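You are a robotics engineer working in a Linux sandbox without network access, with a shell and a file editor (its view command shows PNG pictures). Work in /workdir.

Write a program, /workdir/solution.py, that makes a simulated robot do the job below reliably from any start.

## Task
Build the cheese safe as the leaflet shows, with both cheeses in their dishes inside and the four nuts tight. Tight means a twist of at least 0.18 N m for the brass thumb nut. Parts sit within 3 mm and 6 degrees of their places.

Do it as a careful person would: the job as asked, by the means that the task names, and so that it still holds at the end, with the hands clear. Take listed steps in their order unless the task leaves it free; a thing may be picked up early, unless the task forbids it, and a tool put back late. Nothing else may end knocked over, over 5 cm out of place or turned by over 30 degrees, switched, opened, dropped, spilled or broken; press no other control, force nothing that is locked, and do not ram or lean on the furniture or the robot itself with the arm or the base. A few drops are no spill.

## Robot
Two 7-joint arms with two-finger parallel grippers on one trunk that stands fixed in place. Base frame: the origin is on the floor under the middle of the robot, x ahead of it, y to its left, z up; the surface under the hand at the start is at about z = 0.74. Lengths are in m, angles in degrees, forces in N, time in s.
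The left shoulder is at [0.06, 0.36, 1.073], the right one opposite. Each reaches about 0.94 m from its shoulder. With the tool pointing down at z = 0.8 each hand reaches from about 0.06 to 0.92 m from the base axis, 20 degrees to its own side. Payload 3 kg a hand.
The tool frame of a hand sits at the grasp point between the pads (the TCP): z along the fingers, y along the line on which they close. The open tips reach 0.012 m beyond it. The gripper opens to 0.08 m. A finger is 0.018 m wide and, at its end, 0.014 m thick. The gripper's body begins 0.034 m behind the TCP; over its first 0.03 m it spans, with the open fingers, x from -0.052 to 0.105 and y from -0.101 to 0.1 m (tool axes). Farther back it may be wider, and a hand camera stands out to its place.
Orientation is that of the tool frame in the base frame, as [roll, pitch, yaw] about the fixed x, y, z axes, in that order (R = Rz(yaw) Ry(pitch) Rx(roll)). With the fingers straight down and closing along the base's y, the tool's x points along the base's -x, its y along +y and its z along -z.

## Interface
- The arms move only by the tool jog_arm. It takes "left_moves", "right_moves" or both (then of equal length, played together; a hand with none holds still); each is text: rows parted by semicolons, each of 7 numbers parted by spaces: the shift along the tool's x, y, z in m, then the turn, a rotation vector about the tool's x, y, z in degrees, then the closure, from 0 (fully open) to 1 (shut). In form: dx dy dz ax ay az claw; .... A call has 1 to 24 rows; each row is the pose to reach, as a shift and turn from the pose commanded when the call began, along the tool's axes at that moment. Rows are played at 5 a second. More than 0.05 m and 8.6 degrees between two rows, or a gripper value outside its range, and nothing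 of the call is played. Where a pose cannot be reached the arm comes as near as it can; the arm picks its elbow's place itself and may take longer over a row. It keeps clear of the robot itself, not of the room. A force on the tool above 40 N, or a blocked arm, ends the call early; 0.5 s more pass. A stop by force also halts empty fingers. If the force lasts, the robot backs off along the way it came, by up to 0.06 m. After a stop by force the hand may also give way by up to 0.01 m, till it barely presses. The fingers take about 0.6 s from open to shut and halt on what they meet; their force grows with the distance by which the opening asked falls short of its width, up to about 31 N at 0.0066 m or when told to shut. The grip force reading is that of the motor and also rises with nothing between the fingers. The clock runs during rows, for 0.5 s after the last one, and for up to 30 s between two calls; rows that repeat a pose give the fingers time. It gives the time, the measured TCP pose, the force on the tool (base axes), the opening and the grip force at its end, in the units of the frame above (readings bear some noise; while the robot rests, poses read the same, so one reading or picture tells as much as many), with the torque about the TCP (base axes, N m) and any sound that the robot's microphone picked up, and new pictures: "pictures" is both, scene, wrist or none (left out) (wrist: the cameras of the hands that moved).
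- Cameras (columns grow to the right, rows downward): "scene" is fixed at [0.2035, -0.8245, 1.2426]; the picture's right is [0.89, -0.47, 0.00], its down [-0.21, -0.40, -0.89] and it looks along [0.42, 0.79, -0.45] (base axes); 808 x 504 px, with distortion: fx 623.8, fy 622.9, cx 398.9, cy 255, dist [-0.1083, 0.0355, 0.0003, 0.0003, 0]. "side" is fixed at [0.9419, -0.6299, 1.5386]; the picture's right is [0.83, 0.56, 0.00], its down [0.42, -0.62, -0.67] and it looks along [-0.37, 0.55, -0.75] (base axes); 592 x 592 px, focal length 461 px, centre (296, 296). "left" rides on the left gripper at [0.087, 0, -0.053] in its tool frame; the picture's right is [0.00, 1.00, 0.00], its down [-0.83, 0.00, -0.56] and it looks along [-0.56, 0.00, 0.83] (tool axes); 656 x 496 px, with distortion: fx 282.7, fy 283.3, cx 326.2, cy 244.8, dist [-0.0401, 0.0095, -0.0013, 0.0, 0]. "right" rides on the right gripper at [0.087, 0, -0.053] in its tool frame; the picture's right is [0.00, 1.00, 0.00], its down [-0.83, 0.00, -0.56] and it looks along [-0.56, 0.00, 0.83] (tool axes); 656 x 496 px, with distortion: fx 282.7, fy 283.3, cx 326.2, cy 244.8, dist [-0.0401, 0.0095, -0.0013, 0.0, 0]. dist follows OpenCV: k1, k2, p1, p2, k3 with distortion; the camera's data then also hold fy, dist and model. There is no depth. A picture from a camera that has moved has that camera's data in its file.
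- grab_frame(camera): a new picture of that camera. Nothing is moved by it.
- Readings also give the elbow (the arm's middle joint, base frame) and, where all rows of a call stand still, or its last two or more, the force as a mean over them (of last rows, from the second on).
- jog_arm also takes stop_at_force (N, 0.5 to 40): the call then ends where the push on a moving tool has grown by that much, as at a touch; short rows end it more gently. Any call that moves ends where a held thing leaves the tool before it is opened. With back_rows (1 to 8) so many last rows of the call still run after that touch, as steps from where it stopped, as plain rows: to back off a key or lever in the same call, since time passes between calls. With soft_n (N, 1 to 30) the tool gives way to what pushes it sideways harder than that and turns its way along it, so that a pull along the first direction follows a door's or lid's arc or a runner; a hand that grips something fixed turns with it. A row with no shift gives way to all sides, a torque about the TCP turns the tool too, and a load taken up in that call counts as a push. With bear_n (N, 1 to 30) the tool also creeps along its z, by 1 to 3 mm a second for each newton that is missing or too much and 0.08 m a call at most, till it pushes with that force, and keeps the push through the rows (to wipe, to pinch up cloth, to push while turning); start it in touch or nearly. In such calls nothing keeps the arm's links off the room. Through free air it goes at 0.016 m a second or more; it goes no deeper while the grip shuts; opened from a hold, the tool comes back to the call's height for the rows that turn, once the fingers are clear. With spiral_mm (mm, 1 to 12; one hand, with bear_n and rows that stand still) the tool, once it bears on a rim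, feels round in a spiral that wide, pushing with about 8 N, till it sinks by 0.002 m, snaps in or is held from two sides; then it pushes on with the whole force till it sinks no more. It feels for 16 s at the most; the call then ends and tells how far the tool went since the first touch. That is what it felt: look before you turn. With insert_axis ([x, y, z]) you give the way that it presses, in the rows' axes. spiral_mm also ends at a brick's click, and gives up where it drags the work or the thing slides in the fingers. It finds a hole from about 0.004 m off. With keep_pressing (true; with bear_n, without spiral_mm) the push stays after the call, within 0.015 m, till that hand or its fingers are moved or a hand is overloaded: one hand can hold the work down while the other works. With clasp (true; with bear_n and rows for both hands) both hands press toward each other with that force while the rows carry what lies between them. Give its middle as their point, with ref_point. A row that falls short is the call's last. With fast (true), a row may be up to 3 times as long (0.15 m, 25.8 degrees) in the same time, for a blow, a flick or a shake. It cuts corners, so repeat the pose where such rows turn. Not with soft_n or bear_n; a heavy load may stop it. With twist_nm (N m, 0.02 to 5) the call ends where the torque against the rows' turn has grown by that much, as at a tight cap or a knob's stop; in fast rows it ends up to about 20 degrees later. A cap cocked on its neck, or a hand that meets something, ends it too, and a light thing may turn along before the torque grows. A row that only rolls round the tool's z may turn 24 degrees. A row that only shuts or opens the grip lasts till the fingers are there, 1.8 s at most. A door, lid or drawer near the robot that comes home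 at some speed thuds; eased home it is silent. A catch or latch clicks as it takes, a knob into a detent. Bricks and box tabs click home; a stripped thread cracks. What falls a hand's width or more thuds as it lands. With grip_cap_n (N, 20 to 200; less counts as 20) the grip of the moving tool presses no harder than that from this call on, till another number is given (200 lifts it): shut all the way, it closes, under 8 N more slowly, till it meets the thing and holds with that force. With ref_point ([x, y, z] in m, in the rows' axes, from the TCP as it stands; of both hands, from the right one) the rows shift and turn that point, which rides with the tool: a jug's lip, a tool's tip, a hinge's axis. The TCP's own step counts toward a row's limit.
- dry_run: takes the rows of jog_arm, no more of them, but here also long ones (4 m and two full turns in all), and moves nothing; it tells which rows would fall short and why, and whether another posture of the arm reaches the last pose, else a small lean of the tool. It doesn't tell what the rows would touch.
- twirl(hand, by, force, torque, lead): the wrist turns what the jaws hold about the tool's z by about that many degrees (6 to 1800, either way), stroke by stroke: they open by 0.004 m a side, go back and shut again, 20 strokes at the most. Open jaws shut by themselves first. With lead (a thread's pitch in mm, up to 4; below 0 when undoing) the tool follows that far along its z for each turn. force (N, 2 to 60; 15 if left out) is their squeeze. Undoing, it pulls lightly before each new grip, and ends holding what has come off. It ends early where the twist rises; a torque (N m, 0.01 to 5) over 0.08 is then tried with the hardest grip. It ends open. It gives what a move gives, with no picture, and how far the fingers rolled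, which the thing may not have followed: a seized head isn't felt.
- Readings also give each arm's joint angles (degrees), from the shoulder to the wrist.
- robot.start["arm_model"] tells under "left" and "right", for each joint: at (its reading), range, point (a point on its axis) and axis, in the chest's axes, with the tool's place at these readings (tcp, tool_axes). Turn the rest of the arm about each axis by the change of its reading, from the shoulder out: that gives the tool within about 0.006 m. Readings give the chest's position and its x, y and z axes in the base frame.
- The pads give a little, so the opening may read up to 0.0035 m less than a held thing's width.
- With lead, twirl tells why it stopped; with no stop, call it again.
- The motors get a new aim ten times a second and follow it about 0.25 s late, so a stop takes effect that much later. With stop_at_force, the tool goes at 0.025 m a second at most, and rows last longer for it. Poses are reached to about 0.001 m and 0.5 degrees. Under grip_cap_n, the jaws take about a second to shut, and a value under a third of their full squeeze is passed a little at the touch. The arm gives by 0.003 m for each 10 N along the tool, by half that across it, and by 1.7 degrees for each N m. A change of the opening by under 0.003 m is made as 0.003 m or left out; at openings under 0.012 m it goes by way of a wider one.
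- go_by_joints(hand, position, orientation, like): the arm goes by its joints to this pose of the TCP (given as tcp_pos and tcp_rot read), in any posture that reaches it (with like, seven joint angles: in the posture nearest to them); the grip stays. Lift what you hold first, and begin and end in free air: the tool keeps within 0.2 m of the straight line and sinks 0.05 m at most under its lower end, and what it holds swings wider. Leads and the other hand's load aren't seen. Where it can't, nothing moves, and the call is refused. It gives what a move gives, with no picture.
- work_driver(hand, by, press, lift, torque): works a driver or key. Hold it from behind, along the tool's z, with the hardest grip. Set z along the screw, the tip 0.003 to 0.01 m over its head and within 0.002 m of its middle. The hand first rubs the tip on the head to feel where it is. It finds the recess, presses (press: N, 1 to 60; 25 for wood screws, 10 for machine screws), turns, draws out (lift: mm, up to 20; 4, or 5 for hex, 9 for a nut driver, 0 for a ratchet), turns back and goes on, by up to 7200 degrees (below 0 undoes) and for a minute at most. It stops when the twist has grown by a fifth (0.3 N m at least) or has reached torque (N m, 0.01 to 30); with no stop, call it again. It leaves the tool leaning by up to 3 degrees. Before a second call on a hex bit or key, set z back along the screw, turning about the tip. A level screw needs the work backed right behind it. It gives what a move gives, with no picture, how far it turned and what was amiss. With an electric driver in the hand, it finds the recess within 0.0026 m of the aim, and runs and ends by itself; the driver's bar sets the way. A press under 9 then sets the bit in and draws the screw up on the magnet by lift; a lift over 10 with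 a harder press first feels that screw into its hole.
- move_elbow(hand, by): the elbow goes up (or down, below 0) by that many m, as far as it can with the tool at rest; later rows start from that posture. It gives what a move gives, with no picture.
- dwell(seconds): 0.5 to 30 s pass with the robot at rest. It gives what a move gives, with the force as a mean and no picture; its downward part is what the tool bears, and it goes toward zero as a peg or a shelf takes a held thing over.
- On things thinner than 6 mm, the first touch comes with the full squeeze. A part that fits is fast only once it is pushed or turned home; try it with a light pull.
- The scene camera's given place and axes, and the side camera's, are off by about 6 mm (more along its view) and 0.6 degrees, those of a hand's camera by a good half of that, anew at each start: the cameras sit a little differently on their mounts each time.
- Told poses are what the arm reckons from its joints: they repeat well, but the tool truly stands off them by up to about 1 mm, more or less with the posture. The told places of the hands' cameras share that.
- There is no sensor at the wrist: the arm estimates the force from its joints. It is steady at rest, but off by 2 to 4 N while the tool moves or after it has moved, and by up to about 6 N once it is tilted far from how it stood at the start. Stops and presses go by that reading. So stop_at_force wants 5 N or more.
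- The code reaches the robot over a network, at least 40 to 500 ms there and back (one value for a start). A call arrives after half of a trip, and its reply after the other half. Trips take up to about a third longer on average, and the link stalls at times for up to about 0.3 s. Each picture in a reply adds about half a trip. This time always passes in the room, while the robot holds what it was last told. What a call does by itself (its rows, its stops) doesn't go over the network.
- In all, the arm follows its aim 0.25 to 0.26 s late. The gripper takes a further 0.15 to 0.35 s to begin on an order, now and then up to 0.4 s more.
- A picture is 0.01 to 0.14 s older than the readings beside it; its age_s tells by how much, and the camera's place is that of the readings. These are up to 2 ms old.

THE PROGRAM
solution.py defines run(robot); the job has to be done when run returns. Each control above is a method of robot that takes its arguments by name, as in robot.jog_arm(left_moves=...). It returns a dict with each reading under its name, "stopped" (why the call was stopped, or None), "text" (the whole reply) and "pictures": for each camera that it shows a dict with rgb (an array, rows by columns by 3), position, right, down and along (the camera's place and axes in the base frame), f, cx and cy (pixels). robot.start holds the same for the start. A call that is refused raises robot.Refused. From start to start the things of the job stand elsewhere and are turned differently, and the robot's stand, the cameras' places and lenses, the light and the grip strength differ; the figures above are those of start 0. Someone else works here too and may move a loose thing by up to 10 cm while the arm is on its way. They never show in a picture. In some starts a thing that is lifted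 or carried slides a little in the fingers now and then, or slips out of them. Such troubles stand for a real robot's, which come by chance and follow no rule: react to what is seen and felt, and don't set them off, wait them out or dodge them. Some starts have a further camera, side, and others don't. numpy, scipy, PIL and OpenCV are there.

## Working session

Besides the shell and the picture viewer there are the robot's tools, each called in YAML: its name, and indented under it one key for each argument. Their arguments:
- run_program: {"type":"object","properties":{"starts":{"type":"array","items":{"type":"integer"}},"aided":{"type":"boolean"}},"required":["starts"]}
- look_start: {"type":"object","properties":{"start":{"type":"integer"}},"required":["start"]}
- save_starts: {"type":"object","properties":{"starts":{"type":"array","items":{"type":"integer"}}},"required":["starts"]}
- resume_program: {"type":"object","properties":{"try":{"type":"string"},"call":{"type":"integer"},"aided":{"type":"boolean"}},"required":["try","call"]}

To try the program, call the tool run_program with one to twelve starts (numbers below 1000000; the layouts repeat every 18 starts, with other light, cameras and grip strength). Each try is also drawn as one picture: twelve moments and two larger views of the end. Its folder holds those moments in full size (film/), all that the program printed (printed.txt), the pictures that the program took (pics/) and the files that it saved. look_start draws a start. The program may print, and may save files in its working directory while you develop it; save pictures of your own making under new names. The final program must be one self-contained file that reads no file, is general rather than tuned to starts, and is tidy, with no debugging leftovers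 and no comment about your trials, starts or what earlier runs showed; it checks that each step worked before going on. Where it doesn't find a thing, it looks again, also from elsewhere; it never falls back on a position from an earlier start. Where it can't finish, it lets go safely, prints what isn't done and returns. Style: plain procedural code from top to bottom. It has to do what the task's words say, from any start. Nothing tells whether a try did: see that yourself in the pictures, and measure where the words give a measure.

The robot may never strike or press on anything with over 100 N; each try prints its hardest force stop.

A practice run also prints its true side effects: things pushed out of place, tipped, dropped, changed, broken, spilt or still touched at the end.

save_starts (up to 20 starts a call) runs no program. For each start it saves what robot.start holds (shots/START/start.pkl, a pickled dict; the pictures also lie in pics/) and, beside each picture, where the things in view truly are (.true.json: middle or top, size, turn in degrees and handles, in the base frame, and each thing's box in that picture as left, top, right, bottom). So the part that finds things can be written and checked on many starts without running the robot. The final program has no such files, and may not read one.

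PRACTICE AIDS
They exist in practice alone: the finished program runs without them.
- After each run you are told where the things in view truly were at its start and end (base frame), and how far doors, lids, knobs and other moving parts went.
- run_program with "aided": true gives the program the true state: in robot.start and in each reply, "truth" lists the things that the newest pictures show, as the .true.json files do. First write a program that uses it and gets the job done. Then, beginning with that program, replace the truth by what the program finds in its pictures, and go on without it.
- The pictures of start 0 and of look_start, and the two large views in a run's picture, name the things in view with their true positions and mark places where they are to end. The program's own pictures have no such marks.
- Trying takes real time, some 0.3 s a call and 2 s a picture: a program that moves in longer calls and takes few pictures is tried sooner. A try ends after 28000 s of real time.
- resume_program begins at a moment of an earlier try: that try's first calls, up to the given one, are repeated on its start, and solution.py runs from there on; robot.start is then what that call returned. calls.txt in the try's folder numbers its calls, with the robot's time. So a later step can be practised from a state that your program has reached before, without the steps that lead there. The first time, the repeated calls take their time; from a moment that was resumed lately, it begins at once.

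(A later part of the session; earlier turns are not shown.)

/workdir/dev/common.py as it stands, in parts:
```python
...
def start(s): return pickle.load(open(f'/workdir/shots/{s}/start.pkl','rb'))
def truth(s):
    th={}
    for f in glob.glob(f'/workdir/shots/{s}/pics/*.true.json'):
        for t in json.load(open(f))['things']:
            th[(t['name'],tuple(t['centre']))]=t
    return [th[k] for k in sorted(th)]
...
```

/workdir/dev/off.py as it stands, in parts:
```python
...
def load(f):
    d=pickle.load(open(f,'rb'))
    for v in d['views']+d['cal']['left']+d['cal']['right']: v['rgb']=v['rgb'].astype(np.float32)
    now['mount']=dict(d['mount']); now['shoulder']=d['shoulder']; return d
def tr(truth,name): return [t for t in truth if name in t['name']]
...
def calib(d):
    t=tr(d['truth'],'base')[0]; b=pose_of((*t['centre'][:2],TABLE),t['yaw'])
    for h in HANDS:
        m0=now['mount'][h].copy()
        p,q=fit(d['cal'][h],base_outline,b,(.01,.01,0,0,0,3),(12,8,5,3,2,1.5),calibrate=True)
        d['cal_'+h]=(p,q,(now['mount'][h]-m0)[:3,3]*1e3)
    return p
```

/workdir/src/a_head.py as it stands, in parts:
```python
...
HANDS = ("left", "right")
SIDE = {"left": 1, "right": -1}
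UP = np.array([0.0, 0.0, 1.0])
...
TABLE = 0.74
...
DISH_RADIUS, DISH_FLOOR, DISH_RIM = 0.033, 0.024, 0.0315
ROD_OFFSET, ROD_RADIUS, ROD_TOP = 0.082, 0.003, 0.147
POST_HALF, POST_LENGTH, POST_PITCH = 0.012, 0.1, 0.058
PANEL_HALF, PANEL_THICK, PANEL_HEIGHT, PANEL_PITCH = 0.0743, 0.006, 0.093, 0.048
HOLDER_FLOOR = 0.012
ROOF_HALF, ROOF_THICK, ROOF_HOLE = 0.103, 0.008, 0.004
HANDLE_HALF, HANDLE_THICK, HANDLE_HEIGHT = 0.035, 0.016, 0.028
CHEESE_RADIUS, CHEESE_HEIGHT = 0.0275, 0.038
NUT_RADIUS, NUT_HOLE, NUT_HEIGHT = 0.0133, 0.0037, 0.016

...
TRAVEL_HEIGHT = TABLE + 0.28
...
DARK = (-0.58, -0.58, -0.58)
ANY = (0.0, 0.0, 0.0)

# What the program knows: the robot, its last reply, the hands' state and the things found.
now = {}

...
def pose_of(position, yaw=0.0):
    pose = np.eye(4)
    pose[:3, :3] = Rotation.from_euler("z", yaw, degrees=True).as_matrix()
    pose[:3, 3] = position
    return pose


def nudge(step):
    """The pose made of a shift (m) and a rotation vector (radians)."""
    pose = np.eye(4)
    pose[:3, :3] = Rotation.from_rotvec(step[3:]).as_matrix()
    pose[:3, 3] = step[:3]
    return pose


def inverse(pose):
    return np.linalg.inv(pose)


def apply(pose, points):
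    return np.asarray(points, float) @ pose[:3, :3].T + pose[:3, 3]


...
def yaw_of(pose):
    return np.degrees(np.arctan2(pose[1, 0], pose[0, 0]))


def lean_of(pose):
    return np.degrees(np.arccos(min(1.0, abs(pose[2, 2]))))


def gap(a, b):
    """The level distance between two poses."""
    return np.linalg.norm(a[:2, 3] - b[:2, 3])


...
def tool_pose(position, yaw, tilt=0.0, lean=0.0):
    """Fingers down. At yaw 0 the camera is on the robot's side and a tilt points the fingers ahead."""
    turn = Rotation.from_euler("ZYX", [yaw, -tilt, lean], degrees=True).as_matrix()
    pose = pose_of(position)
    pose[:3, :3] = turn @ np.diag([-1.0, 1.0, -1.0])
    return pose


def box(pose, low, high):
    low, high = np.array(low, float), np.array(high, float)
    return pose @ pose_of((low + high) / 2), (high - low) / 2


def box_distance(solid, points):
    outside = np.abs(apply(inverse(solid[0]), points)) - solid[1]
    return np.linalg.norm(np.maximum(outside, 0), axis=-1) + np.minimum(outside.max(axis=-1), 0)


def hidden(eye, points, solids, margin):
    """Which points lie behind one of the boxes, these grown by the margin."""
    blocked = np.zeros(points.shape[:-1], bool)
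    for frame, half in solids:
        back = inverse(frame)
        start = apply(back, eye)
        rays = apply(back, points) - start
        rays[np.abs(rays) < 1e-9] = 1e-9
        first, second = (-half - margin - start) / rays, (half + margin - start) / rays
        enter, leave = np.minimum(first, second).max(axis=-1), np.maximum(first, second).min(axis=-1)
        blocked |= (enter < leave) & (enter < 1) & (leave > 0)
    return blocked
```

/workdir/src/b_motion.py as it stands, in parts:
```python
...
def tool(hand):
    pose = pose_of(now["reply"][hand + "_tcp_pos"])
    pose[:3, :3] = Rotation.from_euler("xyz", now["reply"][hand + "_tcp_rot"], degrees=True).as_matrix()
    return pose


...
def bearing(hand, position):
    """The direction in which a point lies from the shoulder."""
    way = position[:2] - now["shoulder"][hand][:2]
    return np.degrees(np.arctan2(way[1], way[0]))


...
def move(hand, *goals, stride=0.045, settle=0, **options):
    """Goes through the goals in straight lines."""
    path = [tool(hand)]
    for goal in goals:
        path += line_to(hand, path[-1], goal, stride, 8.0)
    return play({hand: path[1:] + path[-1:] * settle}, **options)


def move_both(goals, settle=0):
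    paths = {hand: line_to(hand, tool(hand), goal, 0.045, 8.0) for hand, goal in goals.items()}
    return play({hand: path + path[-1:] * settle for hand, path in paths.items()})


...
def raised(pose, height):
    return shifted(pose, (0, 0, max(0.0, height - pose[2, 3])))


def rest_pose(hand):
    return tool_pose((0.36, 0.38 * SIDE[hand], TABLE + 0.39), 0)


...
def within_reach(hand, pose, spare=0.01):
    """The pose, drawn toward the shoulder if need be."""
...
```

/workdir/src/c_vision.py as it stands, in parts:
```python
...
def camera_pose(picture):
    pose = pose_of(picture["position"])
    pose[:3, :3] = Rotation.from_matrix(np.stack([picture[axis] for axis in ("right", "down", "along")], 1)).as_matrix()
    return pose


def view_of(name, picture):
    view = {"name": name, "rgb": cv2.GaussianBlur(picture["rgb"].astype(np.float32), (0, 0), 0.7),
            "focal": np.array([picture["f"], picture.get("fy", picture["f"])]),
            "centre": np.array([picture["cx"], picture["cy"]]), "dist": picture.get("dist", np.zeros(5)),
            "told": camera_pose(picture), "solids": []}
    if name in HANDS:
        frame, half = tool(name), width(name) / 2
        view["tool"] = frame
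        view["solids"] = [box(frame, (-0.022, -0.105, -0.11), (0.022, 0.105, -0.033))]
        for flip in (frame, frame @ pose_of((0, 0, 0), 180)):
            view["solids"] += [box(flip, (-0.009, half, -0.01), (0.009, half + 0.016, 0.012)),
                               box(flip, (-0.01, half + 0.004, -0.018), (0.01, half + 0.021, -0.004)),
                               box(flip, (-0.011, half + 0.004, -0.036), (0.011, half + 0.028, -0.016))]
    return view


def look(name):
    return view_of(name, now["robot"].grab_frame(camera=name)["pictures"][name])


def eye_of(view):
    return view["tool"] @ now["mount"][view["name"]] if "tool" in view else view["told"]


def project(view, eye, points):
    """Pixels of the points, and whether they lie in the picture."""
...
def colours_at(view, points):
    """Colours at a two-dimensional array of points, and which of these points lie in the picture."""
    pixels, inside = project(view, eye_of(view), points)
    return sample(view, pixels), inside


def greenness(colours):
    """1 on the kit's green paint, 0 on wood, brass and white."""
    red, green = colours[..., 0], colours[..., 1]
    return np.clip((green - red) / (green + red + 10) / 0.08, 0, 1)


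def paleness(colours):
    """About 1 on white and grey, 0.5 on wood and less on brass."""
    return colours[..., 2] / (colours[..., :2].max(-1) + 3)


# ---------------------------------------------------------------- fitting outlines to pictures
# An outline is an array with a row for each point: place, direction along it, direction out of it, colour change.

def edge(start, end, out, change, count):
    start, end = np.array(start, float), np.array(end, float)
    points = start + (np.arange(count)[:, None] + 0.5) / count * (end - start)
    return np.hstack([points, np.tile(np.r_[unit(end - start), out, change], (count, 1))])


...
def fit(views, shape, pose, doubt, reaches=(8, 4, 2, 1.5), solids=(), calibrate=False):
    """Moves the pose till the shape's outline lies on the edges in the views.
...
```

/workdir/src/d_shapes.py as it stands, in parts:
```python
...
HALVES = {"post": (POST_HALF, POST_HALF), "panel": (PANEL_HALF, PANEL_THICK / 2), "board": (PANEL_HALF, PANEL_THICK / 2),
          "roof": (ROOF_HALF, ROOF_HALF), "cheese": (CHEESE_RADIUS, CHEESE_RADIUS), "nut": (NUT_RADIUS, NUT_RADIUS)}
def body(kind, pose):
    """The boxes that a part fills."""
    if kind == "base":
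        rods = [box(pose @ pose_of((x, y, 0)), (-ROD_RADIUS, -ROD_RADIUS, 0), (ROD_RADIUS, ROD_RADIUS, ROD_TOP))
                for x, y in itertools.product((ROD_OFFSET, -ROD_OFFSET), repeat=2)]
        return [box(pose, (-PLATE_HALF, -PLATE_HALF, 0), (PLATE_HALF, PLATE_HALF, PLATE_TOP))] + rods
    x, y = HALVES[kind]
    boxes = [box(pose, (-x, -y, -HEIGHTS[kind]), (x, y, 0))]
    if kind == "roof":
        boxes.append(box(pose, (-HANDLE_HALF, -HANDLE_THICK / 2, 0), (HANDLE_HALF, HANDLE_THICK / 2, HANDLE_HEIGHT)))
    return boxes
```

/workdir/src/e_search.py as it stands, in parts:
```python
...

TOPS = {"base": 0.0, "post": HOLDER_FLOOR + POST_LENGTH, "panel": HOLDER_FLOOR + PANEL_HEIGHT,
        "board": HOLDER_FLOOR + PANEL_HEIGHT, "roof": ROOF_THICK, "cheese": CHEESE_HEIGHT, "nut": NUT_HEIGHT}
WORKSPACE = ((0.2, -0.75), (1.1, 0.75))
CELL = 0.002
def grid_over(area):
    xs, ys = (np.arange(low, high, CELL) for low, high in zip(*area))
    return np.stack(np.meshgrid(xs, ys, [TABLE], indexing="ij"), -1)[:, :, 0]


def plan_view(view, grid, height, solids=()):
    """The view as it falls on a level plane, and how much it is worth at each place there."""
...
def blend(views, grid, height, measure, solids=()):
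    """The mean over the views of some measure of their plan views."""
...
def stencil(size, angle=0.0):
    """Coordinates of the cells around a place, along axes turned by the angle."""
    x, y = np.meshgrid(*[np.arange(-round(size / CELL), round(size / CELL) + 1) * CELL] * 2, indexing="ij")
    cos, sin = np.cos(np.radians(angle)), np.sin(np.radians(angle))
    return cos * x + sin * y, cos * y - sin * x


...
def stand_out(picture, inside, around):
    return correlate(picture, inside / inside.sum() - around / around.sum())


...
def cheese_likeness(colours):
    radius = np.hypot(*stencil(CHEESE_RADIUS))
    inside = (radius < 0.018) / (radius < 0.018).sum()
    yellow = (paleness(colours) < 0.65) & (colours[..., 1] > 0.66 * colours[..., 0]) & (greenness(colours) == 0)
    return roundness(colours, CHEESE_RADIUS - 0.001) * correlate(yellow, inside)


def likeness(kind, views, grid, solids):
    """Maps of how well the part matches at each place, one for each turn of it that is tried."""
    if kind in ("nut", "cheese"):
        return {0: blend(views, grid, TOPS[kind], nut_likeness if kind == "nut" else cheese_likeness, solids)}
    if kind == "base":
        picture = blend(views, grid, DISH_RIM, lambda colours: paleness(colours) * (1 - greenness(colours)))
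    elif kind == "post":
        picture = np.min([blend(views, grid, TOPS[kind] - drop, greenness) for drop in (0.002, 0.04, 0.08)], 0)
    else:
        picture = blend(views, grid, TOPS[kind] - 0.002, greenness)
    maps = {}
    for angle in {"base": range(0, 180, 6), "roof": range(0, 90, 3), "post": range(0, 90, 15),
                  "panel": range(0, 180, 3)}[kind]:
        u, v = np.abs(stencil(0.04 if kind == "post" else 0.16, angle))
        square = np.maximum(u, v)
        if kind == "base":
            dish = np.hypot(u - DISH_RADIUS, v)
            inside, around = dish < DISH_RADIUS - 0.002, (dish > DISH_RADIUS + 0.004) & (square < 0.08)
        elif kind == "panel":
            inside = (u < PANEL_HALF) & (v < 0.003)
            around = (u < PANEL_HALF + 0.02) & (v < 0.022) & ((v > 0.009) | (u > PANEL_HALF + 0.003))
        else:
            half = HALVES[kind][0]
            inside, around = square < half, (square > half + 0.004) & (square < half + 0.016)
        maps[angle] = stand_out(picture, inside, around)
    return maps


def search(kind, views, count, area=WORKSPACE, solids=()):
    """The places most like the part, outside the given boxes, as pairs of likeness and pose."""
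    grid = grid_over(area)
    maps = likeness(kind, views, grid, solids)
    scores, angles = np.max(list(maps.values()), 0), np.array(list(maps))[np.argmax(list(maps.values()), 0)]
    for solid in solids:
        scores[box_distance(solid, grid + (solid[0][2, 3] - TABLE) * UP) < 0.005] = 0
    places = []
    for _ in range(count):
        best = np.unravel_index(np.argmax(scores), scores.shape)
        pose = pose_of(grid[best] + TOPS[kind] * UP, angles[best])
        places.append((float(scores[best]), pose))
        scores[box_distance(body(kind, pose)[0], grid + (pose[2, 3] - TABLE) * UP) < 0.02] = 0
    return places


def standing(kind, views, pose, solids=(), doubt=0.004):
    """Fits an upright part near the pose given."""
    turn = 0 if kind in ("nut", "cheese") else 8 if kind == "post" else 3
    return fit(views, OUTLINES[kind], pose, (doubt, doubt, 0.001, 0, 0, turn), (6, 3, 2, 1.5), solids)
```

```bash
cd /workdir; cat > dev/x3.py <<'E'
exec(open('/workdir/dev/off.py').read())
import common
def startviews(s):
    d=common.start(s); now['reply']=d
    now['mount']={h:inverse(tool(h))@camera_pose(d['pictures'][h]) for h in HANDS}
    return [view_of(n,p) for n,p in d['pictures'].items()]
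for s in range(18):
    vs=startviews(s); T=common.truth(s); t=tr(T,'base')[0]; b=pose_of((*t['centre'][:2],TABLE),t['yaw']); r=tr(T,'roof')[0]; rp=pose_of((*r['centre'][:2],.748),r['yaw'])
    o='%2d'%s
    for v in vs:
        if v['name'] not in HANDS: continue
        def col(P):
            c,m=colours_at(v,P[None]); m=m[0]&~hidden(eye_of(v)[:3,3],P,v['solids'],.002); return np.median(c[0][m],0) if m.any() else np.full(3,np.nan)
        tb=np.median(v['rgb'][:150].reshape(-1,3),0)
        di=col(apply(b,[(x,y,.026) for x in(-.04,-.03,.03,.04) for y in(-.01,.01)])); pl=col(apply(b,[(x,y,.022) for x in(-.04,0,.04) for y in(-.055,.055)])); ro=col(apply(rp,[(x,y,0) for x in(-.06,0,.06) for y in(-.06,.06)]))
        o+=' | R%3d tab %.2f %.2f dish %.2f %.2f plate %.2f %.2f roof %.2f'%(tb[0],tb[1]/tb[0],tb[2]/tb[0],di[1]/di[0],di[2]/di[0],pl[1]/pl[0],pl[2]/pl[0],ro[1]/ro[0])
    print(o)
E
cd dev; python3 x3.py
```

```text
 0 | R177 tab 0.72 0.44 dish 0.93 0.80 plate 0.67 0.43 roof 1.42 | R114 tab 0.73 0.44 dish 0.93 0.81 plate 0.71 0.48 roof 1.46
 1 | R139 tab 0.78 0.51 dish 0.92 0.79 plate 0.74 0.53 roof nan | R157 tab 0.77 0.50 dish 0.89 0.75 plate 0.66 0.40 roof 1.31
 2 | R141 tab 0.74 0.45 dish 0.87 0.71 plate 0.66 0.37 roof 1.36 | R144 tab 0.75 0.45 dish 0.91 0.74 plate 0.70 0.44 roof 1.47
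 3 | R189 tab 0.75 0.47 dish 0.93 0.83 plate 0.68 0.43 roof 1.43 | R190 tab 0.77 0.49 dish 1.00 0.96 plate 0.73 0.50 roof nan
 4 | R161 tab 0.71 0.44 dish 0.88 0.78 plate 0.65 0.40 roof 1.43 | R144 tab 0.75 0.47 dish 0.96 0.86 plate 0.72 0.47 roof 1.45
 5 | R163 tab 0.75 0.47 dish 0.93 0.79 plate 0.68 0.42 roof 1.48 | R157 tab 0.74 0.47 dish 0.91 0.77 plate 0.66 0.41 roof nan
 6 | R181 tab 0.77 0.49 dish 0.94 0.82 plate 0.69 0.45 roof 1.49 | R165 tab 0.75 0.47 dish 0.96 0.85 plate 0.70 0.47 roof 1.46
 7 | R164 tab 0.75 0.48 dish 0.92 0.81 plate 0.69 0.44 roof 1.49 | R143 tab 0.71 0.45 dish 0.91 0.77 plate 0.71 0.49 roof 1.43
 8 | R132 tab 0.69 0.43 dish 0.87 0.75 plate 0.64 0.40 roof 1.36 | R126 tab 0.70 0.45 dish 0.88 0.75 plate 0.70 0.50 roof 1.41
 9 | R173 tab 0.72 0.43 dish 0.90 0.76 plate 0.65 0.40 roof 1.42 | R150 tab 0.80 0.55 dish 1.00 0.92 plate 0.72 0.49 roof 1.56
10 | R157 tab 0.74 0.43 dish 0.93 0.77 plate 0.68 0.40 roof 1.49 | R150 tab 0.75 0.46 dish 0.99 0.86 plate 0.71 0.46 roof 1.53
11 | R143 tab 0.82 0.52 dish 0.93 0.80 plate 0.70 0.43 roof 1.53 | R122 tab 0.74 0.47 dish 0.92 0.78 plate 0.70 0.45 roof nan
12 | R173 tab 0.73 0.44 dish 0.89 0.74 plate 0.65 0.40 roof 1.40 | R145 tab 0.71 0.43 dish 0.90 0.74 plate 0.68 0.45 roof 1.35
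13 | R185 tab 0.72 0.42 dish 0.91 0.77 plate 0.64 0.40 roof 1.34 | R166 tab 0.71 0.43 dish 0.96 0.88 plate 0.66 0.41 roof nan
14 | R175 tab 0.76 0.47 dish 0.94 0.82 plate 0.69 0.43 roof 1.45 | R161 tab 0.79 0.50 dish 0.99 0.90 plate 0.72 0.46 roof 1.52
15 | R152 tab 0.71 0.44 dish nan nan plate 0.66 0.40 roof 1.43 | R138 tab 0.72 0.46 dish 0.90 0.76 plate 0.70 0.50 roof 1.45
16 | R165 tab 0.76 0.47 dish 0.92 0.78 plate 0.69 0.43 roof 1.47 | R129 tab 0.74 0.51 dish 0.94 0.82 plate 0.74 0.54 roof 1.50
17 | R131 tab 0.74 0.46 dish 0.93 0.81 plate 0.69 0.43 roof 1.51 | R114 tab 0.79 0.52 dish 0.97 0.87 plate 0.72 0.49 roof 1.60
```

```bash
cd /workdir; python3 - <<'E'
s=open('src/c_vision.py').read()
s=s.replace('''    view = {"name": name, "rgb": cv2.GaussianBlur(picture["rgb"].astype(np.float32), (0, 0), 0.7),
''','''    view = {"name": name, "rgb": cv2.GaussianBlur(picture["rgb"].astype(np.float32), (0, 0), 0.7) * now["balance"][name],
''')
s=s.replace('''def paleness(colours):
    """About 1 on white and grey, 0.5 on wood and less on brass."""
    return colours[..., 2] / (colours[..., :2].max(-1) + 3)
''','''def paleness(colours):
    """1 on white, grey and green, 0 on wood, brass and cheese."""
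    return np.clip((colours[..., 2] / (colours[..., 0] + 3) - 0.56) / 0.14, 0, 1)


def woodness(colours):
    return (np.abs(colours / (colours[..., :1] + 1) - WOOD)[..., 1:] < (0.08, 0.11)).all(-1)
''')
open('src/c_vision.py','w').write(s)
s=open('src/a_head.py').read()
s=s.replace('''ANY = (0.0, 0.0, 0.0)
''','''ANY = (0.0, 0.0, 0.0)
# Pictures are balanced so that the table top has this colour.
WOOD = np.array([1.0, 0.74, 0.46])
''').replace('''NUT_RADIUS, NUT_HOLE''','''LEAFLET_HALF, LEAFLET_HEIGHT, LEAFLET_LEAN = 0.21, 0.3, 30
NUT_RADIUS, NUT_HOLE''')
open('src/a_head.py','w').write(s)
s=open('src/e_search.py').read()
s=s.replace('''TOPS = {"base": 0.0, ''','''TOPS = {"base": 0.0, "leaflet": 0.0, ''')
s=s.replace('''(paleness(colours) < 0.65) & (colours[..., 1] > 0.66 * colours[..., 0]) & (greenness(colours) == 0)''','''(paleness(colours) < 0.3) & (colours[..., 1] > 0.72 * colours[..., 0])''')
a=s.index('def likeness'); b=s.index('def search')
s=s[:a]+'''def pattern(kind, angle):
    """The cells that the part covers when seen from above, and those around it."""
    u, v = stencil({"post": 0.04, "leaflet": 0.27}.get(kind, 0.17), angle)
    along, across = np.abs(u), np.abs(v)
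    square = np.maximum(along, across)
    if kind == "base":
        dish = np.hypot(along - DISH_RADIUS, across)
        return dish < DISH_RADIUS - 0.002, (dish > DISH_RADIUS + 0.004) & (square < 0.08)
    if kind == "panel":
        return ((along < PANEL_HALF) & (across < 0.003),
                (along < PANEL_HALF + 0.02) & (across < 0.022) & ((across > 0.009) | (along > PANEL_HALF + 0.003)))
    if kind == "leaflet":
        return ((along < LEAFLET_HALF) & (v > 0) & (v < 0.03),
                (along < LEAFLET_HALF + 0.05) & (v > -0.015) & (v < np.where(along > LEAFLET_HALF + 0.005, 0.03, -0.003)))
    half = HALVES[kind][0]
    return square < half, (square > half + 0.004) & (square < half + 0.016)


def likeness(kind, views, grid, solids):
    """Maps of how well the part matches at each place, one for each turn of it that is tried."""
    if kind in ("nut", "cheese"):
        return {0: blend(views, grid, TOPS[kind], nut_likeness if kind == "nut" else cheese_likeness, solids)}
    if kind == "base":
        picture = blend(views, grid, DISH_RIM, lambda colours: paleness(colours) * (1 - greenness(colours)))
    elif kind == "leaflet":
        picture = blend(views, grid, 0.0, paleness, solids)
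    elif kind == "post":
        picture = np.min([blend(views, grid, TOPS[kind] - drop, greenness) for drop in (0.002, 0.04, 0.08)], 0)
    else:
        picture = blend(views, grid, TOPS[kind] - 0.002, greenness)
    period, step = {"base": (180, 6), "leaflet": (360, 4), "roof": (90, 3), "post": (90, 15), "panel": (180, 3)}[kind]
    return {angle: stand_out(picture, *pattern(kind, angle)) for angle in range(0, period, step)}


'''+s[b:]
s=s.replace('''    scores, angles = np.max(list(maps.values()), 0), np.array(list(maps))[np.argmax(list(maps.values()), 0)]
''','''    scores, angles = np.zeros(grid.shape[:2]), np.zeros(grid.shape[:2])
    for angle, score in likeness(kind, views, grid, solids):
        angles[score > scores] = angle
        scores = np.maximum(scores, score)
''').replace('''    maps = likeness(kind, views, grid, solids)
''','').replace('''return {0: blend(views, grid, TOPS[kind], nut_likeness if kind == "nut" else cheese_likeness, solids)}''','''return [(0, blend(views, grid, TOPS[kind], nut_likeness if kind == "nut" else cheese_likeness, solids))]''').replace('''return {angle: stand_out(picture, *pattern(kind, angle)) for angle in range(0, period, step)}''','''return ((angle, stand_out(picture, *pattern(kind, angle))) for angle in range(0, period, step))''')
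s=s.replace('''    for solid in solids:
        scores[box_distance(solid, grid + (solid[0][2, 3] - TABLE) * UP) < 0.005] = 0
''','''    scores[floor_distance(solids, grid) < 0.005] = 0
''').replace('''        scores[box_distance(body(kind, pose)[0], grid + (pose[2, 3] - TABLE) * UP) < 0.02] = 0
''','''        scores[floor_distance(body(kind, pose), grid) < 0.02] = 0
''')
s+='''def handle_along_x(views, roof):
    """The roof's pose, turned so that x runs along its handle."""
    bar = np.array([[(x, 0, HANDLE_HEIGHT) for x in np.linspace(-0.025, 0.025, 11)]])
    turns = [roof, roof @ pose_of((0, 0, 0), 90)]
    return min(turns, key=lambda turn: sum((greenness(colours) * inside).sum() for colours, inside in
                                           (colours_at(view, apply(turn, bar)) for view in views)))


def grooves_along_xy(view, post):
    """The post's pose, turned so that its grooves face x and y, and how clearly they show."""
    def patch(x, y):
        spots = np.array([[(x + dx, y + dy, 0) for dx in (-0.001, 0, 0.001) for dy in (-0.001, 0, 0.001)]])
        return np.log(colours_at(view, apply(post, spots))[0][0] + 10)

    paint = np.median(np.vstack([patch(x, y) for x in (-0.009, 0.009) for y in (-0.009, 0.009)]), 0)
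    odd = [np.abs(patch(x, y) - paint).mean() for x, y in ((0.009, 0), (0, 0.009), (-0.009, 0), (0, -0.009))]
    along_x, along_y = odd[0] - odd[2], odd[1] - odd[3]
    yaw = np.degrees(np.arctan2(np.sign(along_y), np.sign(along_x))) - 45
    return post @ pose_of((0, 0, 0), yaw), min(abs(along_x), abs(along_y))


def board_beside(views, panels):
    """The back board stands in the rack's last slot, at one end of the row of gauze panels."""
    first = panels[0]
    offsets = [apply(inverse(first), panel[:3, 3])[1] for panel in panels]
    ends = [first @ pose_of((0, y, 0)) for y in (min(offsets) - PANEL_PITCH, max(offsets) + PANEL_PITCH)]
    solids = [solid for panel in panels for solid in body("panel", panel)]
    shares = [standing("board", views, end, solids, 0.001)[1] for end in ends]
    return ends[int(np.argmax(shares))]


def holder(poses, length, breadth, height):
    """The box of a stand, around the row of parts in it."""
    ends = max(itertools.combinations(poses, 2), key=lambda pair: gap(*pair))
    way = ends[1][:3, 3] - ends[0][:3, 3]
    frame = pose_of((*(ends[0][:2, 3] + way[:2] / 2), TABLE), np.degrees(np.arctan2(way[1], way[0])))
    return box(frame, (-length / 2, -breadth / 2, 0), (length / 2, breadth / 2, height))


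def table_margin(views, solids):
    """A map of how far each place lies inside the table's edge."""
    grid = grid_over(WORKSPACE)
    top = (blend(views, grid, 0.0, woodness) > 0.4) | (floor_distance(solids, grid) < 0.03)
    top = ndimage.binary_fill_holes(ndimage.binary_opening(ndimage.binary_closing(top, iterations=4), iterations=8))
    return ndimage.distance_transform_edt(top) * CELL


def margin_at(points):
    cells = ((np.asarray(points)[..., :2] - WORKSPACE[0]) / CELL).round().astype(int)
    cells = np.clip(cells, 0, np.array(now["margin"].shape) - 1)
    return now["margin"][cells[..., 0], cells[..., 1]]


'''
open('src/e_search.py','w').write(s)
s=open('src/a_head.py').read()
s=s.replace('''def hidden(''','''def floor_distance(solids, points):
    """The level distance from points to the nearest of some upright boxes."""
    distance = np.full(points.shape[:-1], 9.0)
    for frame, half in solids:
        if lean_of(frame) < 10:
            distance = np.minimum(distance, box_distance((frame, half + UP), points))
    return distance


def hidden(''')
open('src/a_head.py','w').write(s)
s=open('src/d_shapes.py').read()
s=s.replace('''    x, y = HALVES[kind]
''','''    if kind == "safe":
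        return [box(pose, (-ROOF_HALF, -ROOF_HALF, 0), (ROOF_HALF, ROOF_HALF, ROD_TOP + 0.004))]
    if kind == "leaflet":
        sheet = pose @ nudge(np.radians([0, 0, 0, -LEAFLET_LEAN, 0, 0]))
        return [box(sheet, (-LEAFLET_HALF, 0, 0), (LEAFLET_HALF, 0.02, LEAFLET_HEIGHT)),
                box(pose, (-LEAFLET_HALF, 0, 0), (LEAFLET_HALF, 0.21, 0.005)),
                box(pose, (-LEAFLET_HALF, 0.1, 0), (LEAFLET_HALF, 0.21, 0.15))]
    x, y = HALVES[kind]
''')
open('src/d_shapes.py','w').write(s)
E
cat > src/f_survey.py <<'E'
# ---------------------------------------------------------------- the first look around

KIT = (("roof", 1), ("post", 4), ("panel", 3), ("cheese", 2), ("nut", 4))
LEAST_LIKENESS = {"base": 0.5, "leaflet": 0.6, "roof": 0.6, "post": 0.55, "panel": 0.55, "cheese": 0.35, "nut": 0.45}
# Places from which both hands look at the table: x, y on their own side, height over the table, yaw, tilt.
LOOKOUTS = ((0.74, 0.3, 0.38, 0, -15), (0.42, 0.36, 0.41, 0, -20), (0.6, 0.22, 0.36, -50, -10),
            (0.72, 0.36, 0.33, -110, -10), (0.45, 0.3, 0.34, 40, -10))


def parts(kind=None, done=None):
    return [part for part in now["parts"] if kind in (None, part["kind"]) and done in (None, part["done"])]


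def obstacles(*but):
    """The boxes of everything on the table but the parts given."""
    others = [part for part in parts() if not any(part is one for one in but)]
    return now["fixtures"] + body("base", now["base"]) + [solid for part in others
                                                          for solid in body(part["kind"], part["pose"])]


def look_around(index):
    x, y, height, yaw, tilt = LOOKOUTS[index]
    for hand in HANDS:
        if tool(hand)[1, 3] * SIDE[hand] < 0.1:
            move(hand, raised(tool(hand), TRAVEL_HEIGHT), rest_pose(hand))
    goals = {hand: tool_pose((x, y * SIDE[hand], TABLE + height), yaw * SIDE[hand], tilt) for hand in HANDS}
    move_both({hand: within_reach(hand, goal) for hand, goal in goals.items()}, settle=1)
    return [look(hand) for hand in HANDS]


def balance_colours(views):
    grid = grid_over(((0.4, -0.45), (0.85, 0.45)))[::4, ::4]
    for hand in HANDS:
        own = [view for view in views if view["name"] == hand]
        colours = np.vstack([colours[weight > 0] for colours, weight in (plan_view(view, grid, 0.0) for view in own)])
        now["balance"][hand] = (WOOD / np.median((colours + 1) / (colours[:, :1] + 1), 0)).astype(np.float32)
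        for view in own:
            view["rgb"] *= now["balance"][hand]


def find_base(views):
    fits = [standing("base", views, pose, doubt=0.008) for score, pose in search("base", views, 3)
            if score > LEAST_LIKENESS["base"]]
    return max(fits, key=lambda result: result[1])[0] if fits else None


def calibrate(hand):
    """Finds where the hand's camera really sits, by turning it over the base."""
    views = []
    centre = now["base"][:3, 3]
    for turn, height in ((40, 0.215), (-40, 0.33), (-120, 0.215)):
        goal = within_reach(hand, tool_pose(centre + height * UP, bearing(hand, centre) + turn * SIDE[hand]), 0.03)
        (move if views else travel)(hand, goal, settle=1)
        views.append(look(hand))
    mount = now["mount"][hand]
    pose, share = fit(views, base_outline, now["base"], (0.01, 0.01, 0, 0, 0, 3), (12, 8, 5, 3, 2, 1.5), calibrate=True)
    if share < 0.6:
        now["mount"][hand] = mount
        return None
    now["base"] = pose
    return views


def find_parts(views):
    """Lists the kit's parts and what else stands in the way. Returns whether all of the kit was found."""
    now["parts"], now["fixtures"] = [], []
    score, leaflet = search("leaflet", views, 1, solids=obstacles())[0]
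    if score > LEAST_LIKENESS["leaflet"]:
        now["fixtures"] += body("leaflet", leaflet)
    for kind, count in KIT:
        solids = obstacles()
        poses = [standing(kind, views, pose, solids)[0] for score, pose in search(kind, views, count, solids=solids)
                 if score > LEAST_LIKENESS[kind]]
        if len(poses) < count:
            print("Not all found yet:", kind)
            return False
        if kind == "roof":
            poses = [handle_along_x(views, poses[0])]
        now["parts"] += [{"kind": kind, "pose": pose, "done": False} for pose in poses]
        if kind == "post":
            now["fixtures"].append(holder(poses, 3 * POST_PITCH + 0.06, 0.054, HOLDER_FLOOR))
        if kind == "panel":
            board = board_beside(views, poses)
            now["parts"].append({"kind": "board", "pose": board, "done": False})
            now["fixtures"].append(holder(poses + [board], 3 * PANEL_PITCH + 0.05, 0.19, 0.035))
    now["margin"] = table_margin(views, obstacles())
    return True


def survey(start):
    """Finds the base, calibrates both hand cameras on it and finds the parts. Looks from more places if need be."""
    views = [view_of(hand, start["pictures"][hand]) for hand in HANDS] + look_around(0) + look_around(1)
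    balance_colours(views)
    waiting = list(HANDS)
    for index in range(2, len(LOOKOUTS) + 1):
        if waiting:
            now["base"] = find_base(views[-6:])
        while waiting and now["base"] is not None:
            close = calibrate(waiting[0])
            if close is None:
                break
            views += close
            waiting.pop(0)
        if not waiting and find_parts(views):
            return True
        if index < len(LOOKOUTS):
            views += look_around(index)
    return False


E
cat > dev/x2.py <<'E'
exec(open('/workdir/dev/off.py').read())
NM={'base':'base','post':'post','panel':'gauze','roof':'roof','cheese':'cured','nut':'nut','board':'back'}
ims=[]
s0=search
def search(kind,views,count,**kw):
    r=s0(kind,views,count+1,**kw); print('    ',kind,np.round([s for s,p in r],2),end=';'); return r[:count]
for f in sorted(sum([glob.glob(a) for a in sys.argv[1:]],[])):
    d=load(f); print(f); now['balance']={}; t0=time.time()
    hv=[v for v in d['views'] if v['name'] in HANDS]; vs=hv+d['cal']['left']+d['cal']['right']; balance_colours(vs)
    b=find_base(hv); print(b[:2,3]-tr(d['truth'],'base')[0]['centre'][:2])
    now['base']=calib(d); print(find_parts(vs),time.time()-t0)
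    print([(p['kind'],round(1e3*float(min(np.linalg.norm(p['pose'][:2,3]-t['centre'][:2]) for t in tr(d['truth'],NM[p['kind']]))),1)) for p in parts()], yaw_of(parts('roof')[0]['pose']),tr(d['truth'],'roof')[0]['yaw'])
    v=[v for v in d['views'] if v['name']=='scene'][0]; im=np.ascontiguousarray(v['rgb'][:,:,::-1].astype(np.uint8))
    for fr,h in obstacles():
        c=np.array(list(itertools.product((-1,1),repeat=3))); uv=project(v,eye_of(v),apply(fr,c*h))[0].round().astype(int)
        for i,j in itertools.combinations(range(8),2):
            if (c[i]!=c[j]).sum()==1: cv2.line(im,tuple(uv[i]),tuple(uv[j]),(255,0,255),1)
    ims.append(np.hstack([im,cv2.resize(np.dstack([np.clip(now['margin']*1500+60*(now['margin']>0),0,255)]*3)[::-1,::-1].astype(np.uint8),(808,504))]))
cv2.imwrite('/workdir/dev/v.png',np.vstack(ims))
E
python3 dev/x2.py 'runs/007*/survey.pkl'
```

```text
runs/007_start19/survey.pkl
     base [0.94 0.57 0.54 0.52];[-0.002  -0.0032]
     leaflet [0.84 0.83];     roof [0.93 0.22];     post [0.83 0.82 0.77 0.73 0.31];     panel [0.87 0.81 0.79 0.45];     cheese [0.73 0.7  0.34];     nut [0.94 0.82 0.81 0.78 0.33];True 21.986676454544067
[('roof', 1.7), ('post', 0.6), ('post', 1.0), ('post', 0.2), ('post', 0.3), ('panel', 0.3), ('panel', 0.4), ('panel', 0.6), ('board', 0.6), ('cheese', 1.3), ('cheese', 1.3), ('nut', 0.3), ('nut', 0.7), ('nut', 0.4), ('nut', 1.4)] 91.98119107151655 -88.0
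runs/007_start22/survey.pkl
     base [0.96 0.64 0.64 0.58];[-0.0009  0.001 ]
     leaflet [0.88 0.82];     roof [0.91 0.24];     post [0.86 0.77 0.73 0.73 0.46];     panel [0.84 0.79 0.79 0.46];     cheese [0.71 0.69 0.54];     nut [0.87 0.81 0.81 0.79 0.38];True 22.566943645477295
[('roof', 0.6), ('post', 0.7), ('post', 1.0), ('post', 0.4), ('post', 0.6), ('panel', 0.3), ('panel', 1.2), ('panel', 0.9), ('board', 0.8), ('cheese', 2.1), ('cheese', 2.2), ('nut', 0.4), ('nut', 0.7), ('nut', 0.3), ('nut', 0.8)] 91.0182672352074 91.0
```

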